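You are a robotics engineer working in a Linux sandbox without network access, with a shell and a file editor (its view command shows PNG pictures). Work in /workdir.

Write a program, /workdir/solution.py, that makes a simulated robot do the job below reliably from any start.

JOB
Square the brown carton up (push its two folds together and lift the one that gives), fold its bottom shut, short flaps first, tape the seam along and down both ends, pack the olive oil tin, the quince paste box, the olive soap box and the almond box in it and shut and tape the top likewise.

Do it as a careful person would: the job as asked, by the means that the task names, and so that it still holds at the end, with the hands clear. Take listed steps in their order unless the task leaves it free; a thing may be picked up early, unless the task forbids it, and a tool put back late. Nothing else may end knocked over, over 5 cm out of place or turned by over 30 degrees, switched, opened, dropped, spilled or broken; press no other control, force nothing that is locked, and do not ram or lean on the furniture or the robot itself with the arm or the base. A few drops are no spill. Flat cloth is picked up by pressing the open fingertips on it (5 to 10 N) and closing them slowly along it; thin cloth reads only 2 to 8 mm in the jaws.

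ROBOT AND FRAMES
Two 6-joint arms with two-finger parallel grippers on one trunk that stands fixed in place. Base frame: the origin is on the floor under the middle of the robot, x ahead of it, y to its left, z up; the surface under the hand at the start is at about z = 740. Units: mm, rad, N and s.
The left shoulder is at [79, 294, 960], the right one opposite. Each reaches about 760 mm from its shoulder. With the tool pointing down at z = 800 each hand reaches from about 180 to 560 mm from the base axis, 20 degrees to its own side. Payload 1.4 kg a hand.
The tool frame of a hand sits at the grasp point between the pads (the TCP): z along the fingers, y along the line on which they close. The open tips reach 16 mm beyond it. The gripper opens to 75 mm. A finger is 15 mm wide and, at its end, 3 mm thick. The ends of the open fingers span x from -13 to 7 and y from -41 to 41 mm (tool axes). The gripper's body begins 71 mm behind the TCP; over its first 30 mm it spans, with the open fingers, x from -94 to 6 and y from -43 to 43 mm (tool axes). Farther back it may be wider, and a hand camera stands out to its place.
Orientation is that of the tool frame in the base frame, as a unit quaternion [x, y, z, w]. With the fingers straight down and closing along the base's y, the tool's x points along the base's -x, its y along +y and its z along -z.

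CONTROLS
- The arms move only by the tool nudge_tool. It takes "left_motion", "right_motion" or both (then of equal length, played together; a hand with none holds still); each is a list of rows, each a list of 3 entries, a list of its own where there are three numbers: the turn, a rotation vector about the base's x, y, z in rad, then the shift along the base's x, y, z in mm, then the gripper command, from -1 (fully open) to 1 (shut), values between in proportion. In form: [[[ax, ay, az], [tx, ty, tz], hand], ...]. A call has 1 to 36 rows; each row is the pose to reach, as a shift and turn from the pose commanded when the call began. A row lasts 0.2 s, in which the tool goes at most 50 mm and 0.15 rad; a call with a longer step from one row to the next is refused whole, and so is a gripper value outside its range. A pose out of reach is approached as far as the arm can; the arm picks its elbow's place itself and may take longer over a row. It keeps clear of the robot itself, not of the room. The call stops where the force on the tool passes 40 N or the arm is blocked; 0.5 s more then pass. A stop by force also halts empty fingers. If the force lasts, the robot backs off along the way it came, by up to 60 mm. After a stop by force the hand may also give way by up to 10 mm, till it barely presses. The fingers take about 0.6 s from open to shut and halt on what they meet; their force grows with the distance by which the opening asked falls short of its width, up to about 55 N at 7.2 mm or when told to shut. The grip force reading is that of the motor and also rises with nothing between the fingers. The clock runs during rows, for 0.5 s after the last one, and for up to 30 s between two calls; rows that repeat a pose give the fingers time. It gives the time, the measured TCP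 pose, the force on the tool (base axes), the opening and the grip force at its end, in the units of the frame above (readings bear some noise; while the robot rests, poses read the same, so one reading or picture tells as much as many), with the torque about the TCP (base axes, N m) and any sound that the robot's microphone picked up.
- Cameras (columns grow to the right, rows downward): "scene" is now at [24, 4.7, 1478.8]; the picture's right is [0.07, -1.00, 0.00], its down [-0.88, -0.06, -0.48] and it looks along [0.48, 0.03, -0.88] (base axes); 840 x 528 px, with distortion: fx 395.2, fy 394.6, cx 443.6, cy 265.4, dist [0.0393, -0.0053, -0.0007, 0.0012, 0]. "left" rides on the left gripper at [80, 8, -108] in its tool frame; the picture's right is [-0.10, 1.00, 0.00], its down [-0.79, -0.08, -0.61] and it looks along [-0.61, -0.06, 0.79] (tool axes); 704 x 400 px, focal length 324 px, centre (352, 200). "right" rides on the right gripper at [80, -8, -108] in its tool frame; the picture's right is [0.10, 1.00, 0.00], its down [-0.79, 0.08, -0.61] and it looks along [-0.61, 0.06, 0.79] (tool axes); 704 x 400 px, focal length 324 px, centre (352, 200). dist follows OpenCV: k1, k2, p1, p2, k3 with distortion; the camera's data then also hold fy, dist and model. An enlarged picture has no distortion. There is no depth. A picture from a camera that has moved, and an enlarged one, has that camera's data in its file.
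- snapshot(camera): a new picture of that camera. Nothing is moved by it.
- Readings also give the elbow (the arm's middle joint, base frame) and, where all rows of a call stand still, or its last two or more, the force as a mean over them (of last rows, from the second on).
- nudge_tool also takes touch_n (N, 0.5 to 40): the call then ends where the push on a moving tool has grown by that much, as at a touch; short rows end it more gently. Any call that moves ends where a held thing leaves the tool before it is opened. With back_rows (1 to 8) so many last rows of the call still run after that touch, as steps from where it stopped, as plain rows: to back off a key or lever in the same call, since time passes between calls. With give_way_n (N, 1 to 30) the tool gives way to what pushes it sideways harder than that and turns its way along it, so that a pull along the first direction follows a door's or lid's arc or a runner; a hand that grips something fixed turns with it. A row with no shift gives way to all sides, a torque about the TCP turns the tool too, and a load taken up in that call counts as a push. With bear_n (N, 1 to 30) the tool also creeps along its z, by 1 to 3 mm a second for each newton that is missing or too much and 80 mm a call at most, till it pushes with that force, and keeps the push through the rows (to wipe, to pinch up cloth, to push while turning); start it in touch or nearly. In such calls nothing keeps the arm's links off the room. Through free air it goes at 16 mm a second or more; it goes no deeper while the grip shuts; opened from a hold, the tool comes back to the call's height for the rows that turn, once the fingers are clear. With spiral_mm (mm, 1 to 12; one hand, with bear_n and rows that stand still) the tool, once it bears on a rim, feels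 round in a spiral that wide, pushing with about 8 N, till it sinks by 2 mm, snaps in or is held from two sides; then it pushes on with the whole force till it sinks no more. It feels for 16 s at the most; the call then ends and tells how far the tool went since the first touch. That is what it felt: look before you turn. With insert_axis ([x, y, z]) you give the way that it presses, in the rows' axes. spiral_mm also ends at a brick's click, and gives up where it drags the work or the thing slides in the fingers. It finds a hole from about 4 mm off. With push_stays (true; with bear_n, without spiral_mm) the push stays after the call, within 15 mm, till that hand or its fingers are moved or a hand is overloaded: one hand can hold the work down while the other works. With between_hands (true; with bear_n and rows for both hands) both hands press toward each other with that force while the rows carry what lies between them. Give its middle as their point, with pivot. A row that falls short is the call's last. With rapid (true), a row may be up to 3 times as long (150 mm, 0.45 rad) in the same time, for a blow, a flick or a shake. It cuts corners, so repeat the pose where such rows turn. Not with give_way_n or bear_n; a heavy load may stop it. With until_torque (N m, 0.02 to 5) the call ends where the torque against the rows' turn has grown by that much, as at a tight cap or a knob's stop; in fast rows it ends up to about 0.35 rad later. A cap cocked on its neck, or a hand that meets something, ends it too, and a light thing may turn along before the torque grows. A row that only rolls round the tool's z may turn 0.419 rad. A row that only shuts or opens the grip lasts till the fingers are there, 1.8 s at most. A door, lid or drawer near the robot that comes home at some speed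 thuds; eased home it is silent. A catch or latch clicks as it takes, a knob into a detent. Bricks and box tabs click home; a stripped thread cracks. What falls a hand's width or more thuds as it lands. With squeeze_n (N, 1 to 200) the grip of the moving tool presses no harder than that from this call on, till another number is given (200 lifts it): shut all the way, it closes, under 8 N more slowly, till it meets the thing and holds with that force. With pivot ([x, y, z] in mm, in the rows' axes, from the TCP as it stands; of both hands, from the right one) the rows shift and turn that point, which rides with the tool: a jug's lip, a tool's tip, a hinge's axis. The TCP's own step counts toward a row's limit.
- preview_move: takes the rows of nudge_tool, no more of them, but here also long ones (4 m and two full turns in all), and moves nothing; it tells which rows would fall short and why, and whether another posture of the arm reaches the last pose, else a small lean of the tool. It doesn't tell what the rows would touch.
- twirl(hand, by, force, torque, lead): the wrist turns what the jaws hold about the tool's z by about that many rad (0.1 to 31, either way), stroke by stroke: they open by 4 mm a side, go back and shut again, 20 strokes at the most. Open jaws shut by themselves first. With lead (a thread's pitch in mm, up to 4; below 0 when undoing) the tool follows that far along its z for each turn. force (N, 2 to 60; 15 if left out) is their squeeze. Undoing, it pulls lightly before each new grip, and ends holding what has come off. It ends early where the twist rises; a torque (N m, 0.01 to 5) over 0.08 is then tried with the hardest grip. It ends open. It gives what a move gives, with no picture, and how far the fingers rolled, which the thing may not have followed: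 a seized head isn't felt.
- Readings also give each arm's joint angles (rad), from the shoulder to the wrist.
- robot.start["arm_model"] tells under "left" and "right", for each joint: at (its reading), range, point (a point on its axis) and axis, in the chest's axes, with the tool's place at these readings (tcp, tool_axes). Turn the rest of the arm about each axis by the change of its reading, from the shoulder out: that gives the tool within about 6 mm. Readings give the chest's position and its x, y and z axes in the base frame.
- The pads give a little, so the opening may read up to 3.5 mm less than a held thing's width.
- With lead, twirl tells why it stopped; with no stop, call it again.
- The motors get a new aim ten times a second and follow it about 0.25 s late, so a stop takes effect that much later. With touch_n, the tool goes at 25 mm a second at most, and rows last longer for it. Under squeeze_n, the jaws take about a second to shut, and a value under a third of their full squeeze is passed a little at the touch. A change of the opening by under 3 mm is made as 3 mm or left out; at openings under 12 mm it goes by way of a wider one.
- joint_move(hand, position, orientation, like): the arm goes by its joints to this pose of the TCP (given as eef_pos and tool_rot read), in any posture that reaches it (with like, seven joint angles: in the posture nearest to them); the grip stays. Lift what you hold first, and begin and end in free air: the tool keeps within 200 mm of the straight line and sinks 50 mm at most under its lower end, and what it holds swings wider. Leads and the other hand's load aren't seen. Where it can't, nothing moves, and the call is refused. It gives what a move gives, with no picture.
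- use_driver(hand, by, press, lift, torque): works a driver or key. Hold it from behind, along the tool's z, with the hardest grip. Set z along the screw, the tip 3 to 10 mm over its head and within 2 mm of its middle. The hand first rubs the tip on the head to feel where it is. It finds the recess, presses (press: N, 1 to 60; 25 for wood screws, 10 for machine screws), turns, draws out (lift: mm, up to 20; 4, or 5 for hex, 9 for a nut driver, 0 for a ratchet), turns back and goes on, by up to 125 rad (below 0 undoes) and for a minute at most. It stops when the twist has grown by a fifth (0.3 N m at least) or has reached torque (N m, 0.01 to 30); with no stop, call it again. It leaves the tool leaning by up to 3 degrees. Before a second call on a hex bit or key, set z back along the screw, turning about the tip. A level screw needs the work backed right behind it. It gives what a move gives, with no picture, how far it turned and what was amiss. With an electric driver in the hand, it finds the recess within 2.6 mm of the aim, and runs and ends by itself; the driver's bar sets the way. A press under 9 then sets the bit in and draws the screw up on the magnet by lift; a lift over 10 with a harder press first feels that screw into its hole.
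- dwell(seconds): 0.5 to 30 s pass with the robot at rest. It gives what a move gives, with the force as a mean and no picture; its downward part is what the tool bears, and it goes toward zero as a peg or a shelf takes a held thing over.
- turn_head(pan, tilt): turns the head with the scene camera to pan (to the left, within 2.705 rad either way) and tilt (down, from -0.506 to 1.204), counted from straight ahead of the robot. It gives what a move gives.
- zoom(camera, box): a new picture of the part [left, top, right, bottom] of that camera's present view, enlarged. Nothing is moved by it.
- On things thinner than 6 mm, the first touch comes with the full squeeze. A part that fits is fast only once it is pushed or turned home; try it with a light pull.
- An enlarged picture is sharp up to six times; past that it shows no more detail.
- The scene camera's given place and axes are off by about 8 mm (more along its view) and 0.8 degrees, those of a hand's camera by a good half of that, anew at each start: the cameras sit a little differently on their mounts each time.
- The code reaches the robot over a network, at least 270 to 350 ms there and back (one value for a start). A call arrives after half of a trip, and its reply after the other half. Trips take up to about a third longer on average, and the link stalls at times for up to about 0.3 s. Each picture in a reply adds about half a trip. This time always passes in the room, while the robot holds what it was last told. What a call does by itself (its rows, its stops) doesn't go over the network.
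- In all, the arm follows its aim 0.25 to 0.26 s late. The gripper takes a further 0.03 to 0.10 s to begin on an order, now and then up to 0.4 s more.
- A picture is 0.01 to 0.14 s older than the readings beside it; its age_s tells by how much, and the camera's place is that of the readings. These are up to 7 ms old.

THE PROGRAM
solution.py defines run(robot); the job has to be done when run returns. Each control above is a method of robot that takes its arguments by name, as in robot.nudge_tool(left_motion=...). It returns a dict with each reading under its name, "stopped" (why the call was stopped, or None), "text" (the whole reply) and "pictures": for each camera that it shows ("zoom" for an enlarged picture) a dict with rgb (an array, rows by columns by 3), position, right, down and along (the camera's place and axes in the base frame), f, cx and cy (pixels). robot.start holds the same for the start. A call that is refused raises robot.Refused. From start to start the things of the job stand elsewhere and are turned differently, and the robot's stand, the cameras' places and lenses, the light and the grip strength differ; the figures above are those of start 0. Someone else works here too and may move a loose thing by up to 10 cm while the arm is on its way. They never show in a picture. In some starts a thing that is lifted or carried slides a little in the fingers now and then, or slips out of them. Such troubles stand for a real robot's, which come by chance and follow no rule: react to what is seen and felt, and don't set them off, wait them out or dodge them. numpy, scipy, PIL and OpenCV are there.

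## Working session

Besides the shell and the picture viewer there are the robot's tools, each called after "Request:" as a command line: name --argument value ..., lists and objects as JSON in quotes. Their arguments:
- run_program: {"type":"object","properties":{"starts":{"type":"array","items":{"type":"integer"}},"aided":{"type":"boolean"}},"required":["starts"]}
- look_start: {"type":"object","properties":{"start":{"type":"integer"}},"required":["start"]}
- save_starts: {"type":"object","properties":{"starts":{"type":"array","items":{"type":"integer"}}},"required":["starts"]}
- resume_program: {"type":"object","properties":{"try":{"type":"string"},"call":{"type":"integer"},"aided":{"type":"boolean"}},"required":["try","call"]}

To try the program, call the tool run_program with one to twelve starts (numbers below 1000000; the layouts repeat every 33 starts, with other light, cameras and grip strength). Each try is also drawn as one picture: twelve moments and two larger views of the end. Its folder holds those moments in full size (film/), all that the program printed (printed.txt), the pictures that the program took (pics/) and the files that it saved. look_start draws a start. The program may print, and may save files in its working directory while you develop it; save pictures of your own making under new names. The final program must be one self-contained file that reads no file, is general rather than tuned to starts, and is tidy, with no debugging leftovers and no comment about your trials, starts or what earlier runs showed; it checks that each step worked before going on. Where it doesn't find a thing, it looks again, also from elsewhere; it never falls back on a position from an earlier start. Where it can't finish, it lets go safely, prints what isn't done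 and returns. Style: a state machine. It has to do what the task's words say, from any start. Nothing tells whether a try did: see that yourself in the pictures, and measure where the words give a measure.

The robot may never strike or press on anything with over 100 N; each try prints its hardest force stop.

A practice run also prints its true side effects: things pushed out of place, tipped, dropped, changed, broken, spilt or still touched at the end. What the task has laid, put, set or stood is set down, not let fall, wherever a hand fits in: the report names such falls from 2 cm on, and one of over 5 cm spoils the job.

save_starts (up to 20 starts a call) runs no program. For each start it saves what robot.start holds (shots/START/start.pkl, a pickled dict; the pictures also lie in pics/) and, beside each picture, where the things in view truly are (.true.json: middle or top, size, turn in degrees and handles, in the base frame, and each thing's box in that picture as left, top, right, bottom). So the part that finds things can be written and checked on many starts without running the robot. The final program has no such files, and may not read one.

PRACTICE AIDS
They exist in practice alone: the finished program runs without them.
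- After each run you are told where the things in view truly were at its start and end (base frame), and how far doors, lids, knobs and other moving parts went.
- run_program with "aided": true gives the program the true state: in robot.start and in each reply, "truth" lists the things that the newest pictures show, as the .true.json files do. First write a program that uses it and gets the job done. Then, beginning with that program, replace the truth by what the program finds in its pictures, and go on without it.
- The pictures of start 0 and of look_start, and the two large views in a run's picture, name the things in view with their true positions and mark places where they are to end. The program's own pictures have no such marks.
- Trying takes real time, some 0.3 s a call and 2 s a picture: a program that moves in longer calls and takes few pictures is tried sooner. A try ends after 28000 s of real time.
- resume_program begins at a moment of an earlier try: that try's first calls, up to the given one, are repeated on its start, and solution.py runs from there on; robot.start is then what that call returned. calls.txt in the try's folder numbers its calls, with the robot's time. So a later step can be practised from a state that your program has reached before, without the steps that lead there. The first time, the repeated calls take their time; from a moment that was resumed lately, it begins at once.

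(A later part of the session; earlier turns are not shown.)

Request:
run_program --starts '[66,85,90,93,94,95,96,97,98,99,100,101]' --aided true

```text
start 66: the program ran to its end; ended at 677 s after 276 calls; force stops 0; side effects: none; picture: runs/167_start66/film.png
truly, at the start (base frame, mm): brown carton middle [480.0, -108.0, 742.0], turned -97.0 degrees; olive oil tin middle [370.0, 119.0, 759.0], turned -137.0 degrees; brown carton inside top [436.0, -102.0, 818.0], turned -97.0 degrees; quince paste box middle [375.0, 277.0, 756.0], turned -141.0 degrees; olive soap box middle [511.0, 151.0, 755.0], turned 176.0 degrees; almond box middle [498.0, 296.0, 759.0], turned -114.0 degrees; brown carton front bottom flap middle [392.0, -97.0, 742.0], turned to 0.0 degrees (shut 90.0, open 0.0); brown carton left bottom flap middle [401.0, -62.0, 748.0], turned to 0.0 degrees (shut 90.0, open 0.0); brown carton back bottom flap middle [373.0, -245.0, 751.0], turned to 0.0 degrees (shut 90.0, open 0.0); brown carton left wall middle [485.0, -73.0, 748.0], turned to 2.0 degrees (shut 90.0, open 0.0); brown carton back wall middle [461.0, -257.0, 751.0], turned to 178.0 degrees (shut 90.0, open 0.0); brown carton left top flap middle [569.0, -84.0, 748.0], turned to 0.0 degrees (shut 90.0, open 0.0); brown carton front top flap middle [568.0, -119.0, 742.0], turned to 0.0 degrees (shut 90.0, open 0.0); brown carton back top flap middle [549.0, -268.0, 751.0], turned to 0.0 degrees (shut 90.0, open 0.0)
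truly, at the end (base frame, mm): brown carton middle [704.0, 68.0, 895.0], turned -108.0 degrees; olive oil tin middle [304.0, 340.0, 759.0], turned -135.0 degrees; brown carton inside top [746.0, 54.0, 819.0], turned -108.0 degrees; quince paste box middle [375.0, 277.0, 756.0], turned -141.0 degrees; olive soap box middle [438.0, 393.0, 755.0], turned -136.0 degrees; almond box middle [497.0, 293.0, 759.0], turned -111.0 degrees; green tape gun middle [501.0, -506.0, 769.0], turned 25.0 degrees
truly, parts that move: brown carton front bottom flap turns from 90 (shut) to 0 (open) degrees: 0 at the start, -2.3 to 90.4 on the way, 90.2 at the end; brown carton left bottom flap turns from 90 (shut) to 0 (open) degrees: 0 at the start, -2 to 159.6 on the way, 90.3 at the end; brown carton back bottom flap turns from 90 (shut) to 0 (open) degrees: 0 at the start, -2.5 to 90.4 on the way, 90.3 at the end; brown carton left wall turns from 90 (shut) to 0 (open) degrees: 2 at the start, 2 to 135 on the way, 87.4 at the end; brown carton back wall turns from 90 (shut) to 0 (open) degrees: 178 at the start, 45 to 178 on the way, 92.6 at the end; brown carton left top flap turns from 90 (shut) to 0 (open) degrees: 0 at the start, 0 to 12.3 on the way, 4.5 at the end; brown carton front top flap turns from 90 (shut) to 0 (open) degrees: 0 at the start, -0.8 to 12.9 on the way, -0.1 at the end; brown carton back top flap turns from 90 (shut) to 0 (open) degrees: 0 at the start, -0.5 to 2.7 on the way, 0.5 at the end

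start 85: the program ran to its end; ended at 1303 s after 539 calls; force stops 0; side effects: none; picture: runs/167_start85/film.png
truly, at the start (base frame, mm): brown carton middle [442.0, -222.0, 742.0], turned -10.0 degrees; olive oil tin middle [370.0, 86.0, 759.0], turned 179.0 degrees; brown carton inside top [434.0, -266.0, 818.0], turned -10.0 degrees; quince paste box middle [456.0, 183.0, 756.0], turned 2.0 degrees; olive soap box middle [496.0, 20.0, 755.0], turned 129.0 degrees; almond box middle [610.0, 126.0, 759.0], turned 71.0 degrees; brown carton left wall middle [408.0, -216.0, 748.0], turned to 2.0 degrees (shut 90.0, open 0.0); brown carton left top flap middle [422.0, -132.0, 748.0], turned to 0.0 degrees (shut 90.0, open 0.0); brown carton left bottom flap middle [393.0, -299.0, 748.0], turned to 0.0 degrees (shut 90.0, open 0.0); brown carton front top flap middle [458.0, -134.0, 742.0], turned to 0.0 degrees (shut 90.0, open 0.0); brown carton front bottom flap middle [427.0, -309.0, 742.0], turned to 0.0 degrees (shut 90.0, open 0.0); brown carton back wall middle [590.0, -248.0, 751.0], turned to 178.0 degrees (shut 90.0, open 0.0); brown carton back top flap middle [605.0, -160.0, 751.0], turned to 0.0 degrees (shut 90.0, open 0.0); brown carton back bottom flap middle [574.0, -335.0, 751.0], turned to 0.0 degrees (shut 90.0, open 0.0); brown carton right top flap middle [639.0, -170.0, 744.0], turned to -0.0 degrees (shut 90.0, open 0.0); spindle block middle [400.0, 788.0, 755.0], turned -90.0 degrees
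truly, at the end (base frame, mm): olive oil tin middle [449.0, -132.0, 765.0], turned 139.0 degrees; quince paste box middle [498.0, -69.0, 762.0], turned -42.0 degrees; olive soap box middle [449.0, -122.0, 799.0], turned 138.0 degrees; green tape gun middle [543.0, -505.0, 769.0], turned 22.0 degrees; spindle block middle [400.0, 788.0, 755.0], turned -90.0 degrees; steel press disc middle [560.0, 796.0, 806.0], turned 0.0 degrees
truly, parts that move: brown carton left wall turns from 90 (shut) to 0 (open) degrees: 2 at the start, 2 to 135 on the way, 87.4 at the end; brown carton left top flap turns from 90 (shut) to 0 (open) degrees: 0 at the start, 0 to 164.6 on the way, 96.4 at the end; brown carton left bottom flap turns from 90 (shut) to 0 (open) degrees: 0 at the start, 0 to 162.9 on the way, 90 at the end; brown carton front top flap turns from 90 (shut) to 0 (open) degrees: 0 at the start, -4.4 to 90.3 on the way, 90.3 at the end; brown carton front bottom flap turns from 90 (shut) to 0 (open) degrees: 0 at the start, -1.9 to 90.5 on the way, 90 at the end; brown carton back wall turns from 90 (shut) to 0 (open) degrees: 178 at the start, 45 to 178 on the way, 92.6 at the end; brown carton back top flap turns from 90 (shut) to 0 (open) degrees: 0 at the start, -1.7 to 90.4 on the way, 90.3 at the end; brown carton back bottom flap turns from 90 (shut) to 0 (open) degrees: 0 at the start, -3.5 to 90.4 on the way, 90 at the end

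start 90: the program ran to its end; ended at 1218 s after 499 calls; force stops 0; side effects: none; picture: runs/167_start90/film.png
truly, at the start (base frame, mm): brown carton middle [476.0, -173.0, 742.0], turned -91.0 degrees; olive oil tin middle [433.0, 90.0, 759.0], turned -55.0 degrees; brown carton inside top [431.0, -172.0, 818.0], turned -91.0 degrees; quince paste box middle [453.0, 250.0, 756.0], turned -12.0 degrees; olive soap box middle [578.0, 66.0, 755.0], turned 79.0 degrees; almond box middle [581.0, 227.0, 759.0], turned -165.0 degrees; brown carton front bottom flap middle [387.0, -171.0, 742.0], turned to 0.0 degrees (shut 90.0, open 0.0); brown carton left bottom flap middle [391.0, -136.0, 748.0], turned to 0.0 degrees (shut 90.0, open 0.0); brown carton back bottom flap middle [385.0, -321.0, 751.0], turned to 0.0 degrees (shut 90.0, open 0.0); brown carton left wall middle [476.0, -137.0, 748.0], turned to 2.0 degrees (shut 90.0, open 0.0); brown carton back wall middle [474.0, -322.0, 751.0], turned to 178.0 degrees (shut 90.0, open 0.0); brown carton front top flap middle [565.0, -174.0, 742.0], turned to 0.0 degrees (shut 90.0, open 0.0); brown carton left top flap middle [561.0, -138.0, 748.0], turned to 0.0 degrees (shut 90.0, open 0.0); brown carton back top flap middle [563.0, -323.0, 751.0], turned to 0.0 degrees (shut 90.0, open 0.0); green tape gun middle [520.0, -512.0, 769.0], turned 15.0 degrees
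truly, at the end (base frame, mm): brown carton middle [502.0, -20.0, 792.0], turned -40.0 degrees; olive oil tin middle [447.0, -130.0, 766.0], turned -35.0 degrees; brown carton inside top [453.0, -79.0, 748.0], turned -40.0 degrees; quince paste box middle [490.0, -66.0, 762.0], turned -39.0 degrees; olive soap box middle [442.0, -121.0, 800.0], turned 142.0 degrees; green tape gun middle [523.0, -522.0, 769.0], turned 25.0 degrees; spindle block middle [450.0, 838.0, 755.0], turned -90.0 degrees
truly, parts that move: brown carton front bottom flap turns from 90 (shut) to 0 (open) degrees: 0 at the start, -4.1 to 90.4 on the way, 90 at the end; brown carton left bottom flap turns from 90 (shut) to 0 (open) degrees: 0 at the start, -1.9 to 160.5 on the way, 89.7 at the end; brown carton back bottom flap turns from 90 (shut) to 0 (open) degrees: 0 at the start, -4.6 to 90.4 on the way, 90 at the end; brown carton left wall turns from 90 (shut) to 0 (open) degrees: 2 at the start, 2 to 135 on the way, 87.4 at the end; brown carton back wall turns from 90 (shut) to 0 (open) degrees: 178 at the start, 45 to 178 on the way, 92.6 at the end; brown carton front top flap turns from 90 (shut) to 0 (open) degrees: 0 at the start, -2.1 to 90.4 on the way, 90.3 at the end; brown carton left top flap turns from 90 (shut) to 0 (open) degrees: 0 at the start, -0.4 to 160.6 on the way, 93.8 at the end; brown carton back top flap turns from 90 (shut) to 0 (open) degrees: 0 at the start, 0 to 90.3 on the way, 90.3 at the end

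start 93: the program ran to its end; ended at 799 s after 319 calls; force stops 0; side effects: none; picture: runs/167_start93/film.png
truly, at the start (base frame, mm): brown carton middle [500.0, -175.0, 742.0], turned -90.0 degrees; olive oil tin middle [359.0, 3.0, 759.0], turned -100.0 degrees; brown carton inside top [455.0, -175.0, 818.0], turned -90.0 degrees; quince paste box middle [402.0, 192.0, 756.0], turned -66.0 degrees; olive soap box middle [584.0, -6.0, 755.0], turned 63.0 degrees; almond box middle [535.0, 148.0, 759.0], turned 9.0 degrees; brown carton front bottom flap middle [411.0, -175.0, 742.0], turned to 0.0 degrees (shut 90.0, open 0.0); brown carton left bottom flap middle [415.0, -140.0, 748.0], turned to 0.0 degrees (shut 90.0, open 0.0); brown carton back bottom flap middle [411.0, -325.0, 751.0], turned to 0.0 degrees (shut 90.0, open 0.0); brown carton left wall middle [500.0, -140.0, 748.0], turned to 2.0 degrees (shut 90.0, open 0.0); brown carton back wall middle [500.0, -325.0, 751.0], turned to 178.0 degrees (shut 90.0, open 0.0); brown carton left top flap middle [585.0, -140.0, 748.0], turned to 0.0 degrees (shut 90.0, open 0.0); brown carton front top flap middle [589.0, -175.0, 742.0], turned to 0.0 degrees (shut 90.0, open 0.0); brown carton back top flap middle [589.0, -325.0, 751.0], turned to 0.0 degrees (shut 90.0, open 0.0); spindle block middle [450.0, 788.0, 755.0], turned -90.0 degrees; steel press disc middle [610.0, 796.0, 806.0], turned 0.0 degrees
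truly, at the end (base frame, mm): brown carton middle [786.0, -65.0, 895.0], turned -95.0 degrees; olive oil tin middle [377.0, 237.0, 759.0], turned 39.0 degrees; brown carton inside top [831.0, -69.0, 819.0], turned -95.0 degrees; quince paste box middle [554.0, 274.0, 756.0], turned 83.0 degrees; olive soap box middle [451.0, 331.0, 755.0], turned 98.0 degrees; almond box middle [345.0, 382.0, 759.0], turned 87.0 degrees; green tape gun middle [526.0, -593.0, 769.0], turned 21.0 degrees; spindle block middle [450.0, 788.0, 755.0], turned -90.0 degrees
truly, parts that move: brown carton front bottom flap turns from 90 (shut) to 0 (open) degrees: 0 at the start, -10.6 to 90.6 on the way, 90.4 at the end; brown carton left bottom flap turns from 90 (shut) to 0 (open) degrees: 0 at the start, -1.4 to 163.1 on the way, 93.7 at the end; brown carton back bottom flap turns from 90 (shut) to 0 (open) degrees: 0 at the start, -10.1 to 90.5 on the way, 90.3 at the end; brown carton left wall turns from 90 (shut) to 0 (open) degrees: 2 at the start, 2 to 135 on the way, 87.4 at the end; brown carton back wall turns from 90 (shut) to 0 (open) degrees: 178 at the start, 45 to 178 on the way, 92.6 at the end; brown carton left top flap turns from 90 (shut) to 0 (open) degrees: 0 at the start, 0 to 4 on the way, 1.2 at the end; brown carton front top flap turns from 90 (shut) to 0 (open) degrees: 0 at the start, -3.4 to 9.3 on the way, 0.4 at the end; brown carton back top flap turns from 90 (shut) to 0 (open) degrees: 0 at the start, -0.8 to 3.6 on the way, 1.1 at the end

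start 94: the program ran to its end; ended at 1156 s after 483 calls; force stops 0; side effects: none; picture: runs/167_start94/film.png
truly, at the start (base frame, mm): brown carton middle [455.0, -191.0, 742.0], turned -92.0 degrees; olive oil tin middle [428.0, 60.0, 759.0], turned -171.0 degrees; brown carton inside top [411.0, -189.0, 818.0], turned -92.0 degrees; quince paste box middle [437.0, 215.0, 756.0], turned -68.0 degrees; olive soap box middle [676.0, -3.0, 755.0], turned -121.0 degrees; almond box middle [568.0, 41.0, 759.0], turned 115.0 degrees; brown carton left bottom flap middle [372.0, -153.0, 748.0], turned to 0.0 degrees (shut 90.0, open 0.0); brown carton front bottom flap middle [367.0, -188.0, 742.0], turned to 0.0 degrees (shut 90.0, open 0.0); brown carton left wall middle [457.0, -155.0, 748.0], turned to 2.0 degrees (shut 90.0, open 0.0); brown carton back bottom flap middle [362.0, -338.0, 751.0], turned to 0.0 degrees (shut 90.0, open 0.0); brown carton back wall middle [451.0, -340.0, 751.0], turned to 178.0 degrees (shut 90.0, open 0.0); brown carton left top flap middle [541.0, -158.0, 748.0], turned to 0.0 degrees (shut 90.0, open 0.0); brown carton front top flap middle [544.0, -193.0, 742.0], turned to 0.0 degrees (shut 90.0, open 0.0); brown carton back top flap middle [540.0, -343.0, 751.0], turned to 0.0 degrees (shut 90.0, open 0.0); spindle block middle [450.0, 788.0, 755.0], turned -90.0 degrees
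truly, at the end (base frame, mm): brown carton middle [496.0, -20.0, 792.0], turned -40.0 degrees; olive oil tin middle [438.0, -122.0, 765.0], turned 142.0 degrees; quince paste box middle [490.0, -63.0, 762.0], turned -40.0 degrees; olive soap box middle [441.0, -122.0, 799.0], turned 142.0 degrees; almond box middle [491.0, -63.0, 797.0], turned 139.0 degrees; green tape gun middle [508.0, -555.0, 769.0], turned 21.0 degrees; spindle block middle [450.0, 788.0, 755.0], turned -90.0 degrees
truly, parts that move: brown carton left bottom flap turns from 90 (shut) to 0 (open) degrees: 0 at the start, -0.1 to 163.2 on the way, 91.6 at the end; brown carton front bottom flap turns from 90 (shut) to 0 (open) degrees: 0 at the start, -0.6 to 90.5 on the way, 90 at the end; brown carton left wall turns from 90 (shut) to 0 (open) degrees: 2 at the start, 2 to 135 on the way, 87.5 at the end; brown carton back bottom flap turns from 90 (shut) to 0 (open) degrees: 0 at the start, -0.8 to 90.4 on the way, 90 at the end; brown carton back wall turns from 90 (shut) to 0 (open) degrees: 178 at the start, 45 to 178 on the way, 92.5 at the end; brown carton left top flap turns from 90 (shut) to 0 (open) degrees: 0 at the start, 0 to 162.1 on the way, 94.4 at the end; brown carton front top flap turns from 90 (shut) to 0 (open) degrees: 0 at the start, -1.5 to 90.3 on the way, 90.3 at the end; brown carton back top flap turns from 90 (shut) to 0 (open) degrees: 0 at the start, -0.7 to 90.3 on the way, 90.3 at the end

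start 95: the program ran to its end; ended at 1225 s after 497 calls; force stops 0; side effects: none; picture: runs/167_start95/film.png
truly, at the start (base frame, mm): brown carton middle [437.0, -207.0, 742.0], turned -54.0 degrees; olive oil tin middle [375.0, -9.0, 759.0], turned -49.0 degrees; brown carton inside top [401.0, -234.0, 818.0], turned -54.0 degrees; quince paste box middle [562.0, -27.0, 756.0], turned -153.0 degrees; olive soap box middle [279.0, 102.0, 755.0], turned 178.0 degrees; almond box middle [502.0, 142.0, 759.0], turned -168.0 degrees; brown carton left bottom flap middle [348.0, -229.0, 748.0], turned to 0.0 degrees (shut 90.0, open 0.0); brown carton front bottom flap middle [366.0, -260.0, 742.0], turned to 0.0 degrees (shut 90.0, open 0.0); brown carton left wall middle [417.0, -179.0, 748.0], turned to 2.0 degrees (shut 90.0, open 0.0); brown carton left top flap middle [485.0, -129.0, 748.0], turned to 0.0 degrees (shut 90.0, open 0.0); brown carton front top flap middle [509.0, -155.0, 742.0], turned to 0.0 degrees (shut 90.0, open 0.0); brown carton back bottom flap middle [455.0, -381.0, 751.0], turned to 0.0 degrees (shut 90.0, open 0.0); brown carton back wall middle [526.0, -328.0, 751.0], turned to 178.0 degrees (shut 90.0, open 0.0); brown carton back top flap middle [598.0, -276.0, 751.0], turned to 0.0 degrees (shut 90.0, open 0.0); spindle block middle [350.0, 738.0, 755.0], turned -90.0 degrees; steel press disc middle [510.0, 746.0, 806.0], turned 0.0 degrees
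truly, at the end (base frame, mm): brown carton middle [497.0, -11.0, 792.0], turned -40.0 degrees; olive oil tin middle [436.0, -114.0, 766.0], turned -41.0 degrees; brown carton inside top [447.0, -70.0, 748.0], turned -40.0 degrees; quince paste box middle [491.0, -58.0, 762.0], turned 139.0 degrees; olive soap box middle [439.0, -120.0, 800.0], turned 138.0 degrees; almond box middle [479.0, -47.0, 796.0], turned 138.0 degrees; green tape gun middle [435.0, -650.0, 769.0], turned -5.0 degrees; spindle block middle [350.0, 738.0, 755.0], turned -90.0 degrees; steel press disc middle [510.0, 746.0, 806.0], turned 0.0 degrees
truly, parts that move: brown carton left bottom flap turns from 90 (shut) to 0 (open) degrees: 0 at the start, -1.7 to 162.7 on the way, 89.7 at the end; brown carton front bottom flap turns from 90 (shut) to 0 (open) degrees: 0 at the start, -3 to 90.4 on the way, 90 at the end; brown carton left wall turns from 90 (shut) to 0 (open) degrees: 2 at the start, 2 to 135 on the way, 87.4 at the end; brown carton left top flap turns from 90 (shut) to 0 (open) degrees: 0 at the start, 0 to 162 on the way, 94.4 at the end; brown carton front top flap turns from 90 (shut) to 0 (open) degrees: 0 at the start, -0.7 to 90.3 on the way, 90.3 at the end; brown carton back bottom flap turns from 90 (shut) to 0 (open) degrees: 0 at the start, -3.5 to 90.4 on the way, 90 at the end; brown carton back wall turns from 90 (shut) to 0 (open) degrees: 178 at the start, 45 to 178 on the way, 92.6 at the end; brown carton back top flap turns from 90 (shut) to 0 (open) degrees: 0 at the start, -2.3 to 90.3 on the way, 90.3 at the end

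start 96: the program ran to its end; ended at 1195 s after 493 calls; force stops 1, the hardest at 40 N; side effects: none; picture: runs/167_start96/film.png
truly, at the start (base frame, mm): brown carton middle [452.0, -75.0, 742.0], turned -72.0 degrees; olive oil tin middle [492.0, 117.0, 759.0], turned 8.0 degrees; brown carton inside top [410.0, -89.0, 818.0], turned -72.0 degrees; quince paste box middle [454.0, 220.0, 756.0], turned 169.0 degrees; olive soap box middle [687.0, 134.0, 755.0], turned 128.0 degrees; almond box middle [700.0, 265.0, 759.0], turned 65.0 degrees; brown carton back bottom flap middle [413.0, -245.0, 751.0], turned to 0.0 degrees (shut 90.0, open 0.0); brown carton front bottom flap middle [368.0, -102.0, 742.0], turned to 0.0 degrees (shut 90.0, open 0.0); brown carton left bottom flap middle [361.0, -67.0, 748.0], turned to 0.0 degrees (shut 90.0, open 0.0); brown carton back wall middle [498.0, -218.0, 751.0], turned to 178.0 degrees (shut 90.0, open 0.0); brown carton left wall middle [442.0, -42.0, 748.0], turned to 2.0 degrees (shut 90.0, open 0.0); brown carton back top flap middle [582.0, -191.0, 751.0], turned to 0.0 degrees (shut 90.0, open 0.0); brown carton front top flap middle [537.0, -48.0, 742.0], turned to 0.0 degrees (shut 90.0, open 0.0); brown carton left top flap middle [523.0, -16.0, 748.0], turned to 0.0 degrees (shut 90.0, open 0.0)
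truly, at the end (base frame, mm): brown carton middle [502.0, 3.0, 792.0], turned -37.0 degrees; olive oil tin middle [458.0, -109.0, 766.0], turned -35.0 degrees; brown carton inside top [456.0, -58.0, 748.0], turned -37.0 degrees; quince paste box middle [505.0, -43.0, 762.0], turned 144.0 degrees; olive soap box middle [454.0, -109.0, 799.0], turned 145.0 degrees; almond box middle [507.0, -40.0, 798.0], turned -36.0 degrees; green tape gun middle [635.0, -547.0, 769.0], turned 6.0 degrees
truly, parts that move: brown carton back bottom flap turns from 90 (shut) to 0 (open) degrees: 0 at the start, -2 to 90.4 on the way, 90 at the end; brown carton front bottom flap turns from 90 (shut) to 0 (open) degrees: 0 at the start, -1.5 to 90.5 on the way, 90 at the end; brown carton left bottom flap turns from 90 (shut) to 0 (open) degrees: 0 at the start, -2.8 to 162.7 on the way, 91.6 at the end; brown carton back wall turns from 90 (shut) to 0 (open) degrees: 178 at the start, 45 to 178 on the way, 92.6 at the end; brown carton left wall turns from 90 (shut) to 0 (open) degrees: 2 at the start, 2 to 135 on the way, 87.4 at the end; brown carton back top flap turns from 90 (shut) to 0 (open) degrees: 0 at the start, -1.5 to 90.3 on the way, 90.2 at the end; brown carton front top flap turns from 90 (shut) to 0 (open) degrees: 0 at the start, -1.3 to 90.4 on the way, 90.3 at the end; brown carton left top flap turns from 90 (shut) to 0 (open) degrees: 0 at the start, 0 to 162.2 on the way, 94.6 at the end

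start 97: the program ran to its end; ended at 1173 s after 489 calls; force stops 0; side effects: none; picture: runs/167_start97/film.png
truly, at the start (base frame, mm): brown carton middle [402.0, -140.0, 742.0], turned -77.0 degrees; olive oil tin middle [415.0, 60.0, 759.0], turned 8.0 degrees; brown carton inside top [359.0, -150.0, 818.0], turned -77.0 degrees; quince paste box middle [341.0, 201.0, 756.0], turned -55.0 degrees; olive soap box middle [557.0, 66.0, 755.0], turned 97.0 degrees; almond box middle [579.0, 193.0, 759.0], turned -70.0 degrees; brown carton left bottom flap middle [312.0, -125.0, 748.0], turned to 0.0 degrees (shut 90.0, open 0.0); brown carton front bottom flap middle [316.0, -160.0, 742.0], turned to 0.0 degrees (shut 90.0, open 0.0); brown carton left wall middle [394.0, -106.0, 748.0], turned to 2.0 degrees (shut 90.0, open 0.0); brown carton back bottom flap middle [350.0, -306.0, 751.0], turned to 0.0 degrees (shut 90.0, open 0.0); brown carton left top flap middle [477.0, -86.0, 748.0], turned to 0.0 degrees (shut 90.0, open 0.0); brown carton back wall middle [437.0, -286.0, 751.0], turned to 178.0 degrees (shut 90.0, open 0.0); brown carton front top flap middle [489.0, -120.0, 742.0], turned to 0.0 degrees (shut 90.0, open 0.0); brown carton back top flap middle [523.0, -266.0, 751.0], turned to 0.0 degrees (shut 90.0, open 0.0)
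truly, at the end (base frame, mm): brown carton middle [502.0, -20.0, 792.0], turned -40.0 degrees; olive oil tin middle [448.0, -131.0, 765.0], turned -38.0 degrees; brown carton inside top [453.0, -78.0, 748.0], turned -40.0 degrees; quince paste box middle [493.0, -56.0, 762.0], turned -39.0 degrees; olive soap box middle [441.0, -113.0, 799.0], turned 140.0 degrees; almond box middle [490.0, -61.0, 797.0], turned -42.0 degrees; green tape gun middle [618.0, -575.0, 769.0], turned 4.0 degrees
truly, parts that move: brown carton left bottom flap turns from 90 (shut) to 0 (open) degrees: 0 at the start, -3.2 to 162.2 on the way, 91.5 at the end; brown carton front bottom flap turns from 90 (shut) to 0 (open) degrees: 0 at the start, -4 to 90.5 on the way, 90 at the end; brown carton left wall turns from 90 (shut) to 0 (open) degrees: 2 at the start, 2 to 135 on the way, 87.5 at the end; brown carton back bottom flap turns from 90 (shut) to 0 (open) degrees: 0 at the start, -4.1 to 90.4 on the way, 90 at the end; brown carton left top flap turns from 90 (shut) to 0 (open) degrees: 0 at the start, 0 to 161.1 on the way, 94.4 at the end; brown carton back wall turns from 90 (shut) to 0 (open) degrees: 178 at the start, 45 to 178 on the way, 92.5 at the end; brown carton front top flap turns from 90 (shut) to 0 (open) degrees: 0 at the start, -3.4 to 90.4 on the way, 90.3 at the end; brown carton back top flap turns from 90 (shut) to 0 (open) degrees: 0 at the start, -3.5 to 90.3 on the way, 90.3 at the end

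start 98: the program ran to its end; ended at 625 s after 273 calls; force stops 0; side effects: none; picture: runs/167_start98/film.png
truly, at the start (base frame, mm): brown carton middle [505.0, -332.0, 742.0], turned -84.0 degrees; olive oil tin middle [464.0, -78.0, 759.0], turned 112.0 degrees; brown carton inside top [461.0, -337.0, 818.0], turned -84.0 degrees; quince paste box middle [546.0, 96.0, 756.0], turned 123.0 degrees; olive soap box middle [573.0, -81.0, 755.0], turned 63.0 degrees; almond box middle [676.0, -72.0, 759.0], turned 2.0 degrees; brown carton left bottom flap middle [417.0, -306.0, 748.0], turned to 0.0 degrees (shut 90.0, open 0.0); brown carton front bottom flap middle [417.0, -341.0, 742.0], turned to 0.0 degrees (shut 90.0, open 0.0); brown carton back bottom flap middle [432.0, -490.0, 751.0], turned to 0.0 degrees (shut 90.0, open 0.0); brown carton left wall middle [502.0, -297.0, 748.0], turned to 2.0 degrees (shut 90.0, open 0.0); brown carton right bottom flap middle [440.0, -525.0, 744.0], turned to -0.0 degrees (shut 90.0, open 0.0); brown carton back wall middle [521.0, -481.0, 751.0], turned to 178.0 degrees (shut 90.0, open 0.0); brown carton left top flap middle [586.0, -289.0, 748.0], turned to 0.0 degrees (shut 90.0, open 0.0); brown carton front top flap middle [594.0, -323.0, 742.0], turned to 0.0 degrees (shut 90.0, open 0.0); brown carton back top flap middle [609.0, -472.0, 751.0], turned to 0.0 degrees (shut 90.0, open 0.0); spindle block middle [500.0, 688.0, 755.0], turned -90.0 degrees
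truly, at the end (base frame, mm): brown carton middle [384.0, -122.0, 866.0], turned -36.0 degrees; olive oil tin middle [387.0, 264.0, 759.0], turned 91.0 degrees; quince paste box middle [499.0, 252.0, 756.0], turned 139.0 degrees; olive soap box middle [601.0, 249.0, 755.0], turned 94.0 degrees; almond box middle [706.0, 260.0, 759.0], turned 28.0 degrees; spindle block middle [500.0, 688.0, 755.0], turned -90.0 degrees; steel press disc middle [660.0, 696.0, 806.0], turned 0.0 degrees
truly, parts that move: brown carton left bottom flap turns from 90 (shut) to 0 (open) degrees: 0 at the start, -0.7 to 162.1 on the way, 94.5 at the end; brown carton front bottom flap turns from 90 (shut) to 0 (open) degrees: 0 at the start, -2.8 to 90.4 on the way, 49.9 at the end; brown carton back bottom flap turns from 90 (shut) to 0 (open) degrees: 0 at the start, -2.6 to 82 on the way, 47.4 at the end; brown carton left wall turns from 90 (shut) to 0 (open) degrees: 2 at the start, 2 to 135 on the way, 87.4 at the end; brown carton right bottom flap turns from 90 (shut) to 0 (open) degrees: -0 at the start, -1 to 157.8 on the way, 91.7 at the end; brown carton back wall turns from 90 (shut) to 0 (open) degrees: 178 at the start, 45 to 178 on the way, 92.6 at the end; brown carton left top flap turns from 90 (shut) to 0 (open) degrees: 0 at the start, 0 to 0 on the way, 0 at the end; brown carton front top flap turns from 90 (shut) to 0 (open) degrees: 0 at the start, -0.9 to 6.7 on the way, 0.7 at the end

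start 99: the program ran to its end; ended at 696 s after 279 calls; force stops 0; side effects: none; picture: runs/167_start99/film.png
truly, at the start (base frame, mm): brown carton middle [480.0, -108.0, 742.0], turned -97.0 degrees; olive oil tin middle [370.0, 119.0, 759.0], turned -137.0 degrees; brown carton inside top [436.0, -102.0, 818.0], turned -97.0 degrees; quince paste box middle [375.0, 277.0, 756.0], turned -141.0 degrees; olive soap box middle [511.0, 151.0, 755.0], turned 176.0 degrees; almond box middle [498.0, 296.0, 759.0], turned -114.0 degrees; brown carton left bottom flap middle [401.0, -62.0, 748.0], turned to 0.0 degrees (shut 90.0, open 0.0); brown carton front bottom flap middle [392.0, -97.0, 742.0], turned to 0.0 degrees (shut 90.0, open 0.0); brown carton back bottom flap middle [373.0, -245.0, 751.0], turned to 0.0 degrees (shut 90.0, open 0.0); brown carton left wall middle [485.0, -73.0, 748.0], turned to 2.0 degrees (shut 90.0, open 0.0); brown carton back wall middle [461.0, -257.0, 751.0], turned to 178.0 degrees (shut 90.0, open 0.0); brown carton left top flap middle [569.0, -84.0, 748.0], turned to 0.0 degrees (shut 90.0, open 0.0); brown carton front top flap middle [568.0, -119.0, 742.0], turned to 0.0 degrees (shut 90.0, open 0.0); brown carton back top flap middle [549.0, -268.0, 751.0], turned to 0.0 degrees (shut 90.0, open 0.0)
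truly, at the end (base frame, mm): brown carton middle [673.0, -7.0, 895.0], turned -114.0 degrees; olive oil tin middle [307.0, 340.0, 759.0], turned -135.0 degrees; brown carton inside top [714.0, -25.0, 819.0], turned -114.0 degrees; quince paste box middle [375.0, 277.0, 756.0], turned -141.0 degrees; olive soap box middle [556.0, 393.0, 755.0], turned -90.0 degrees; almond box middle [486.0, 247.0, 759.0], turned -118.0 degrees; green tape gun middle [488.0, -508.0, 769.0], turned 26.0 degrees
truly, parts that move: brown carton left bottom flap turns from 90 (shut) to 0 (open) degrees: 0 at the start, -2 to 159.5 on the way, 90.9 at the end; brown carton front bottom flap turns from 90 (shut) to 0 (open) degrees: 0 at the start, -2.7 to 90.4 on the way, 90.2 at the end; brown carton back bottom flap turns from 90 (shut) to 0 (open) degrees: 0 at the start, -3.6 to 90.4 on the way, 90.3 at the end; brown carton left wall turns from 90 (shut) to 0 (open) degrees: 2 at the start, 2 to 135 on the way, 87.4 at the end; brown carton back wall turns from 90 (shut) to 0 (open) degrees: 178 at the start, 45 to 178 on the way, 92.6 at the end; brown carton left top flap turns from 90 (shut) to 0 (open) degrees: 0 at the start, 0 to 19.1 on the way, 8.8 at the end; brown carton front top flap turns from 90 (shut) to 0 (open) degrees: 0 at the start, -1.1 to 9.8 on the way, 0.6 at the end; brown carton back top flap turns from 90 (shut) to 0 (open) degrees: 0 at the start, -0.6 to 2.9 on the way, -0.4 at the end

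start 100: the program ran to its end; ended at 1084 s after 465 calls; force stops 0; side effects: none; picture: runs/167_start100/film.png
truly, at the start (base frame, mm): brown carton middle [496.0, -195.0, 742.0], turned -76.0 degrees; olive oil tin middle [690.0, -1.0, 759.0], turned -112.0 degrees; brown carton inside top [453.0, -205.0, 818.0], turned -76.0 degrees; quince paste box middle [633.0, 166.0, 756.0], turned 180.0 degrees; olive soap box middle [511.0, 106.0, 755.0], turned 140.0 degrees; almond box middle [580.0, 0.0, 759.0], turned -174.0 degrees; brown carton left bottom flap middle [405.0, -181.0, 748.0], turned to 0.0 degrees (shut 90.0, open 0.0); brown carton front bottom flap middle [410.0, -216.0, 742.0], turned to 0.0 degrees (shut 90.0, open 0.0); brown carton left wall middle [488.0, -161.0, 748.0], turned to 2.0 degrees (shut 90.0, open 0.0); brown carton back bottom flap middle [445.0, -361.0, 751.0], turned to 0.0 degrees (shut 90.0, open 0.0); brown carton back wall middle [531.0, -340.0, 751.0], turned to 178.0 degrees (shut 90.0, open 0.0); brown carton left top flap middle [571.0, -141.0, 748.0], turned to 0.0 degrees (shut 90.0, open 0.0); brown carton front top flap middle [583.0, -174.0, 742.0], turned to 0.0 degrees (shut 90.0, open 0.0); brown carton back top flap middle [618.0, -320.0, 751.0], turned to 0.0 degrees (shut 90.0, open 0.0); spindle block middle [500.0, 688.0, 755.0], turned -90.0 degrees
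truly, at the end (base frame, mm): brown carton middle [499.0, 11.0, 792.0], turned -90.0 degrees; olive oil tin middle [398.0, -15.0, 766.0], turned -90.0 degrees; brown carton inside top [422.0, 11.0, 748.0], turned -90.0 degrees; quince paste box middle [597.0, -31.0, 756.0], turned 161.0 degrees; olive soap box middle [467.0, 248.0, 755.0], turned 88.0 degrees; almond box middle [378.0, 272.0, 759.0], turned 88.0 degrees; spindle block middle [500.0, 688.0, 755.0], turned -90.0 degrees; green tape gun middle [577.0, -646.0, 769.0], turned 13.0 degrees; brown carton left top flap middle [423.0, 120.0, 877.0], turned to 0.0 degrees (shut 90.0, open 0.0); steel press disc middle [660.0, 696.0, 806.0], turned 0.0 degrees
truly, parts that move: brown carton left bottom flap turns from 90 (shut) to 0 (open) degrees: 0 at the start, -2.5 to 162.3 on the way, 89.8 at the end; brown carton front bottom flap turns from 90 (shut) to 0 (open) degrees: 0 at the start, -3 to 90.5 on the way, 90.1 at the end; brown carton left wall turns from 90 (shut) to 0 (open) degrees: 2 at the start, 2 to 135 on the way, 87.4 at the end; brown carton back bottom flap turns from 90 (shut) to 0 (open) degrees: 0 at the start, -3.6 to 90.3 on the way, 90.1 at the end; brown carton back wall turns from 90 (shut) to 0 (open) degrees: 178 at the start, 45 to 178 on the way, 92.6 at the end; brown carton left top flap turns from 90 (shut) to 0 (open) degrees: 0 at the start, 0 to 0.1 on the way, 0 at the end; brown carton front top flap turns from 90 (shut) to 0 (open) degrees: 0 at the start, -1 to 3.6 on the way, 1.5 at the end; brown carton back top flap turns from 90 (shut) to 0 (open) degrees: 0 at the start, -0.4 to 2.5 on the way, 0.7 at the end

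start 101: the program ran to its end; ended at 1218 s after 505 calls; force stops 0; side effects: none; picture: runs/167_start101/film.png
truly, at the start (base frame, mm): brown carton middle [550.0, -276.0, 742.0], turned -129.0 degrees; olive oil tin middle [391.0, -94.0, 759.0], turned -163.0 degrees; brown carton inside top [515.0, -248.0, 818.0], turned -129.0 degrees; quince paste box middle [549.0, 97.0, 756.0], turned 21.0 degrees; olive soap box middle [603.0, -84.0, 755.0], turned -171.0 degrees; almond box middle [680.0, 38.0, 759.0], turned 25.0 degrees; brown carton back bottom flap middle [387.0, -337.0, 751.0], turned to 0.0 degrees (shut 90.0, open 0.0); brown carton front bottom flap middle [481.0, -220.0, 742.0], turned to 0.0 degrees (shut 90.0, open 0.0); brown carton back wall middle [456.0, -393.0, 751.0], turned to 178.0 degrees (shut 90.0, open 0.0); brown carton left bottom flap middle [506.0, -195.0, 748.0], turned to 0.0 degrees (shut 90.0, open 0.0); spindle block middle [450.0, 688.0, 755.0], turned -90.0 degrees; brown carton left wall middle [572.0, -249.0, 748.0], turned to 2.0 degrees (shut 90.0, open 0.0); brown carton back top flap middle [526.0, -448.0, 751.0], turned to 0.0 degrees (shut 90.0, open 0.0); brown carton front top flap middle [619.0, -331.0, 742.0], turned to 0.0 degrees (shut 90.0, open 0.0); brown carton left top flap middle [638.0, -302.0, 748.0], turned to 0.0 degrees (shut 90.0, open 0.0)
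truly, at the end (base frame, mm): brown carton middle [499.0, -2.0, 792.0], turned -38.0 degrees; olive oil tin middle [446.0, -106.0, 765.0], turned 143.0 degrees; brown carton inside top [452.0, -63.0, 748.0], turned -38.0 degrees; quince paste box middle [496.0, -45.0, 762.0], turned -37.0 degrees; olive soap box middle [446.0, -106.0, 799.0], turned 143.0 degrees; almond box middle [496.0, -46.0, 797.0], turned -38.0 degrees; spindle block middle [450.0, 688.0, 755.0], turned -90.0 degrees; green tape gun middle [542.0, -616.0, 769.0], turned 8.0 degrees; steel press disc middle [610.0, 696.0, 806.0], turned 0.0 degrees; woven press mat middle [610.0, 748.0, 806.0], turned 0.0 degrees
truly, parts that move: brown carton back bottom flap turns from 90 (shut) to 0 (open) degrees: 0 at the start, 0 to 90.4 on the way, 90 at the end; brown carton front bottom flap turns from 90 (shut) to 0 (open) degrees: 0 at the start, 0 to 90.5 on the way, 90 at the end; brown carton back wall turns from 90 (shut) to 0 (open) degrees: 178 at the start, 45 to 178 on the way, 92.6 at the end; brown carton left bottom flap turns from 90 (shut) to 0 (open) degrees: 0 at the start, -0.7 to 163.8 on the way, 91.9 at the end; brown carton left wall turns from 90 (shut) to 0 (open) degrees: 2 at the start, 2 to 135 on the way, 87.4 at the end; brown carton back top flap turns from 90 (shut) to 0 (open) degrees: 0 at the start, -1.7 to 90.3 on the way, 90.3 at the end; brown carton front top flap turns from 90 (shut) to 0 (open) degrees: 0 at the start, -1.5 to 90.3 on the way, 90.3 at the end; brown carton left top flap turns from 90 (shut) to 0 (open) degrees: 0 at the start, 0 to 163.6 on the way, 95.4 at the end
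```

```bash
cd /workdir; for s in 66 93 99 98 100; do ./lg 167_start$s 200 | cut -c1-330 | tail -14; done
```

```text
[133] take_gun | [420 -75 59] g0.90 
[144] take_gun
[144] tape | roller off [1.2 -9.5 -3.1] slope 84 tilt 91 | [420 -75 59] g0.91 [52.5] bbf=49 fbf=51 lbf=92 rbf=94 rtf=-0  | >> 183 heard: snap
[186] check_tape | [414 -74 60] g0.94 [98] bbf=90 fbf=90 lbf=92 rbf=94 rtf=-0 
[188] lay_gun
[198] turn_over | not side [416 -75 60] g0.94 [376.0, -140.0, 866.0] [414 -74 60]
[212] turn_over | not side [464 -36 11] g0.94 [390.0, -51.0, 866.0] [465 -35 12]
[221] turn_over | side [420 -45 12] g0.95 [423.0, -44.0, 895.0] [423 -44 12]
[223] turn_upright | side [420 -45 12] g0.95 [423.0, -44.0, 895.0] [423 -44 12]
[231] turn_upright | side [448 -8 1] g0.96 [450.0, -7.0, 895.0] [450 -7 1] |!! turn_upright: the carton is not between the hands
[241] turn_upright | side [526 30 -1] g0.90 [529.0, 32.0, 895.0] [529 32 -1] |!! turn_upright: the carton is not between the hands
[249] turn_upright | side [605 36 -7] g0.94 [608.0, 41.0, 895.0] [608 41 -8] |!! turn_upright: the carton is not between the hands
[257] turn_upright | side [659 35 -10] g0.93 [663.0, 41.0, 895.0] [663 41 -11] |!! turn_upright: the carton is not between the hands
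[265] turn_upright | side [692 39 -7] g0.92 [696.0, 45.0, 895.0] [696 45 -7] |!! turn_upright: the carton is not between the hands |Stopped in the state "turn_upright" Not done: taping the top, packing the olive oil tin, packing the quince paste box, packing the olive soap box, pac
[171] take_gun | [429 -67 54] g0.89 
[182] take_gun
[182] tape | roller off [-0.9 -4.6 4.4] slope 84 tilt 91 | [429 -67 54] g0.89 [50.8] bbf=48 fbf=50 lbf=100 rbf=100 rtf=0  | >> 225 heard: snap
[228] check_tape | [425 -67 54] g0.95 [98] bbf=90 fbf=90 lbf=97 rbf=96 rtf=0 
[230] lay_gun
[240] turn_over | not side [428 -68 54] g0.94 [380.0, -129.0, 866.0] [425 -67 54]
[254] turn_over | not side [468 -36 12] g0.94 [392.0, -51.0, 866.0] [467 -34 13]
[263] turn_over | side [422 -40 4] g0.94 [424.0, -41.0, 895.0] [424 -41 4]
[265] turn_upright | side [422 -41 4] g0.94 [424.0, -41.0, 895.0] [424 -41 4]
[273] turn_upright | side [448 -4 -0] g0.94 [449.0, -4.0, 895.0] [449 -4 0]
[282] turn_upright | side [460 -1 6] g0.94 [462.0, -1.0, 895.0] [462 -1 6] |!! turn_upright: the carton is not between the hands
[292] turn_upright | side [572 -8 -9] g0.94 [574.0, -7.0, 895.0] [574 -7 -10] |!! turn_upright: the carton is not between the hands
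[300] turn_upright | side [681 -40 -1] g0.92 [685.0, -39.0, 895.0] [685 -39 -1] |!! turn_upright: the carton is not between the hands
[308] turn_upright | side [724 -71 11] g0.89 [727.0, -68.0, 895.0] [727 -68 10] |!! turn_upright: the carton is not between the hands |Stopped in the state "turn_upright" Not done: taping the top, packing the olive oil tin, packing the quince paste box, packing the olive soap box, pac
[148] take_gun | [421 -74 58] g0.90  | low grade tape gun 0.4 [627.8 -482.2 207 ]
[157] take_gun
[157] tape | roller off [-5.1 -8.1 -1.6] slope 84 tilt 89 | [421 -74 58] g0.91 [51.2] bbf=49 fbf=51 lbf=93 rbf=94 rtf=0  | >> 191 heard: snap
[194] check_tape | [417 -74 59] g0.94 [81.4] bbf=90 fbf=90 lbf=93 rbf=94 rtf=0 
[196] lay_gun
[204] turn_over | not side [418 -75 59] g0.93 [377.0, -140.0, 866.0] [417 -74 59]
[216] turn_over | not side [453 -40 13] g0.93 [378.0, -56.0, 866.0] [452 -37 14]
[225] turn_over | side [417 -45 13] g0.92 [420.0, -45.0, 895.0] [420 -45 14]
[227] turn_upright | side [417 -46 13] g0.92 [420.0, -45.0, 895.0] [420 -45 14]
[235] turn_upright | side [448 -9 1] g0.95 [450.0, -8.0, 895.0] [450 -8 1] |!! turn_upright: the carton is not between the hands
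[244] turn_upright | side [488 -12 -22] g0.96 [491.0, -7.0, 895.0] [491 -7 -23] |!! turn_upright: the carton is not between the hands
[252] turn_upright | side [560 -28 -34] g0.95 [565.0, -25.0, 895.0] [565 -25 -34] |!! turn_upright: the carton is not between the hands
[260] turn_upright | side [609 -46 -20] g0.94 [614.0, -40.0, 895.0] [614 -40 -21] |!! turn_upright: the carton is not between the hands
[268] turn_upright | side [664 -49 -2] g0.90 [667.0, -47.0, 895.0] [667 -47 -3] |!! turn_upright: the carton is not between the hands |Stopped in the state "turn_upright" Not done: taping the top, packing the olive oil tin, packing the quince paste box, packing the olive soap box, pac
[89] square
[103] stand | [513 -86 -2] g0.98 [84] t0 rbf=-0
[115] start_short | [478 -70 8] g0.86 rbf=-1
[122] fold_short | [477 -68 7] g0.85 
[138] fold_long | [478 -68 5] g0.91 
[163] take_gun | [482 -68 2] g0.87 
[176] take_gun | [429 -60 54] g0.89  |!! take_gun: the tape gun is not between the fingers
[189] take_gun | [429 -60 54] g0.89  |!! take_gun: the tape gun is not between the fingers
[203] take_gun | [429 -60 54] g0.89  |!! take_gun: the tape gun is not between the fingers
[217] take_gun | [429 -60 54] g0.89  |!! take_gun: the tape gun is not between the fingers
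[231] take_gun | [429 -60 54] g0.89  |!! take_gun: the tape gun is not between the fingers
[245] take_gun | [429 -60 54] g0.89  |!! take_gun: the tape gun is not between the fingers
[259] take_gun | [429 -60 54] g0.89  |!! take_gun: the tape gun is not between the fingers
[273] take_gun |<run_path>.Halt: loop
[319] turn_upright | >> 320 left hand OOR(row 19: joint 4 at its end ; short by 19.0 mm | side [300 5 14] g0.95 [300.0, 6.0, 887.0] [300 6 12] | >> 329 left hand OOR(row 24: the arm would meet the robot's body; short by 16.0 mm
[336] turn_upright | not side [417 -11 1] g0.89 [495.0, -6.0, 792.0] [418 -6 0]
[340] pack | [418 -6 0] g0.90 ltf=0
[350] pack | [426 19 -5] g0.90 ltf=0 
[360] stow
[368] pack | [427 18 -5] g0.90 ltf=0  | shift quince paste box drag [650 244 4] [697 216 2]
[379] pack | [427 18 -5] g0.90 ltf=0 | shift olive soap box carry [548 242 90] [461 250 90]
[393] pack | [427 18 -5] g0.90 ltf=0 | shift quince paste box drag [695 224 3] [591 -42 -23]
[404] pack | [426 14 -8] g0.87 ltf=0
[414] pack | [422 11 0] g0.84 ltf=0 | low grade quince paste box 0.1 [596.1 -31.6 162 ] | low grade quince paste box 0.07 [596.1 -32.4 165 ] | low grade quince paste box 0.07 [595.5 -32.4 165 ] | low grade quince paste box 0.05 [596.8 -32.4 -13.5] |!! pack: the quince paste box is not to be seen
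[426] pack | [422 11 0] g0.85 ltf=0 | low grade quince paste box 0.09 [596.1 -32.2 -17.2] | low grade quince paste box 0.07 [598 -31.2 165 ] | low grade quince paste box 0.06 [598.6 -31 165 ] | low grade quince paste box 0.05 [596.8 -27.4 -18 ] |!! pack: the quince paste box is not to be seen
[439] pack | [422 11 0] g0.85 ltf=0 | low grade quince paste box 0.09 [596.1 -31.8 162 ] | low grade quince paste box 0.07 [598 -31 165] | low grade quince paste box 0.06 [598 -33.7 165 ] | low grade quince paste box 0.05 [595.5 -32.4 165 ] |!! pack: the quince paste box is not to be seen
[452] pack | [422 11 0] g0.85 ltf=0 | low grade quince paste box 0.09 [596.1 -31.6 162 ] | low grade quince paste box 0.07 [598 -32.4 165 ] | low grade quince paste box 0.06 [596.8 -34.5 -12 ] | low grade quince paste box 0.05 [595.5 -32.4 168 ] |!! pack: the quince paste box is not to be seen
[465] pack |<run_path>.Halt: loop
```

```bash
cd /workdir; for s in 85 90 94 95 96 97 101; do ./lg 167_start$s 200 '!!|Stopped|moved|leant|Done|Error|thud|BAD' | cut -c1-300; done
```

```text
== 167_start85
[194] tape | roller off [77.7 -3.7 8.1] slope 88 tilt 101 | [428 -67 53] g0.88 [51.2] bbf=44 fbf=51 ftf=1 lbf=95 rbf=92 rtf=0 |!! tape: the tape did not take on the right end
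[309] stow | >> 313 the left forearm leant on something, up to 5 N | >> 314 the left forearm leant on something, up to 4 N | >> 315 the left forearm leant on something, up to 6 N
[495] tape | roller off [7.2 8.4 -4.9] slope 85 tilt 91 | [462 -87 46] g0.97 [85.3] btf=90 ftf=90 ltf=96 rbf=90 rtf=90  | >> 507 heard: snap, rip | >> 515 the left forearm leant on something, up to 6 N | >> 517 right hand OOR(row 3: the arm would meet the other arm; short by 6.0 mm | >> 522 heard: s
[530] lay_gun |Done.
== 167_start90
[420] take_gun | [453 -79 50] g0.92  | >> 431 stopped in row 7 (right hand): the held thing left the tool; the commanded pose is now the measured one |!! take_gun: stopped in row 7 (right hand): the held thing left
[489] lay_gun |Done.
== 167_start94
[472] lay_gun |Done.
== 167_start95
[486] lay_gun |Done.
== 167_start96
[149] take_gun | [428 -71 56] g0.87 fbf=52 | low grade tape gun 0.31 [767.6 -663.7 166 ] |!! take_gun: the tape gun is not between the fingers
[161] take_gun | [428 -71 56] g0.87 fbf=52 | low grade tape gun 0.32 [804.2 -664.7 169 ] |!! take_gun: the tape gun is not between the fingers
[221] lay_gun | >> 225 stopped in row 3 (right hand): the force on the tool passed its limit at 40 N  |!! lay_gun: stopped in row 3 (right hand): the force on the too
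[485] lay_gun |Done.
== 167_start97
[439] tape | roller off [-15.9 18.3 -0.9] slope 93 tilt 82 | [453 -79 50] g0.93 [49] btf=50 fbf=90 ftf=48 ltf=94 rtf=89  | >> 465 the left forearm leant on something, up to 8 N | >> 472 heard: rip, snap, rip | >> 473 heard: rip, snap
[478] lay_gun |Done.
== 167_start101
[494] lay_gun |Done.
```

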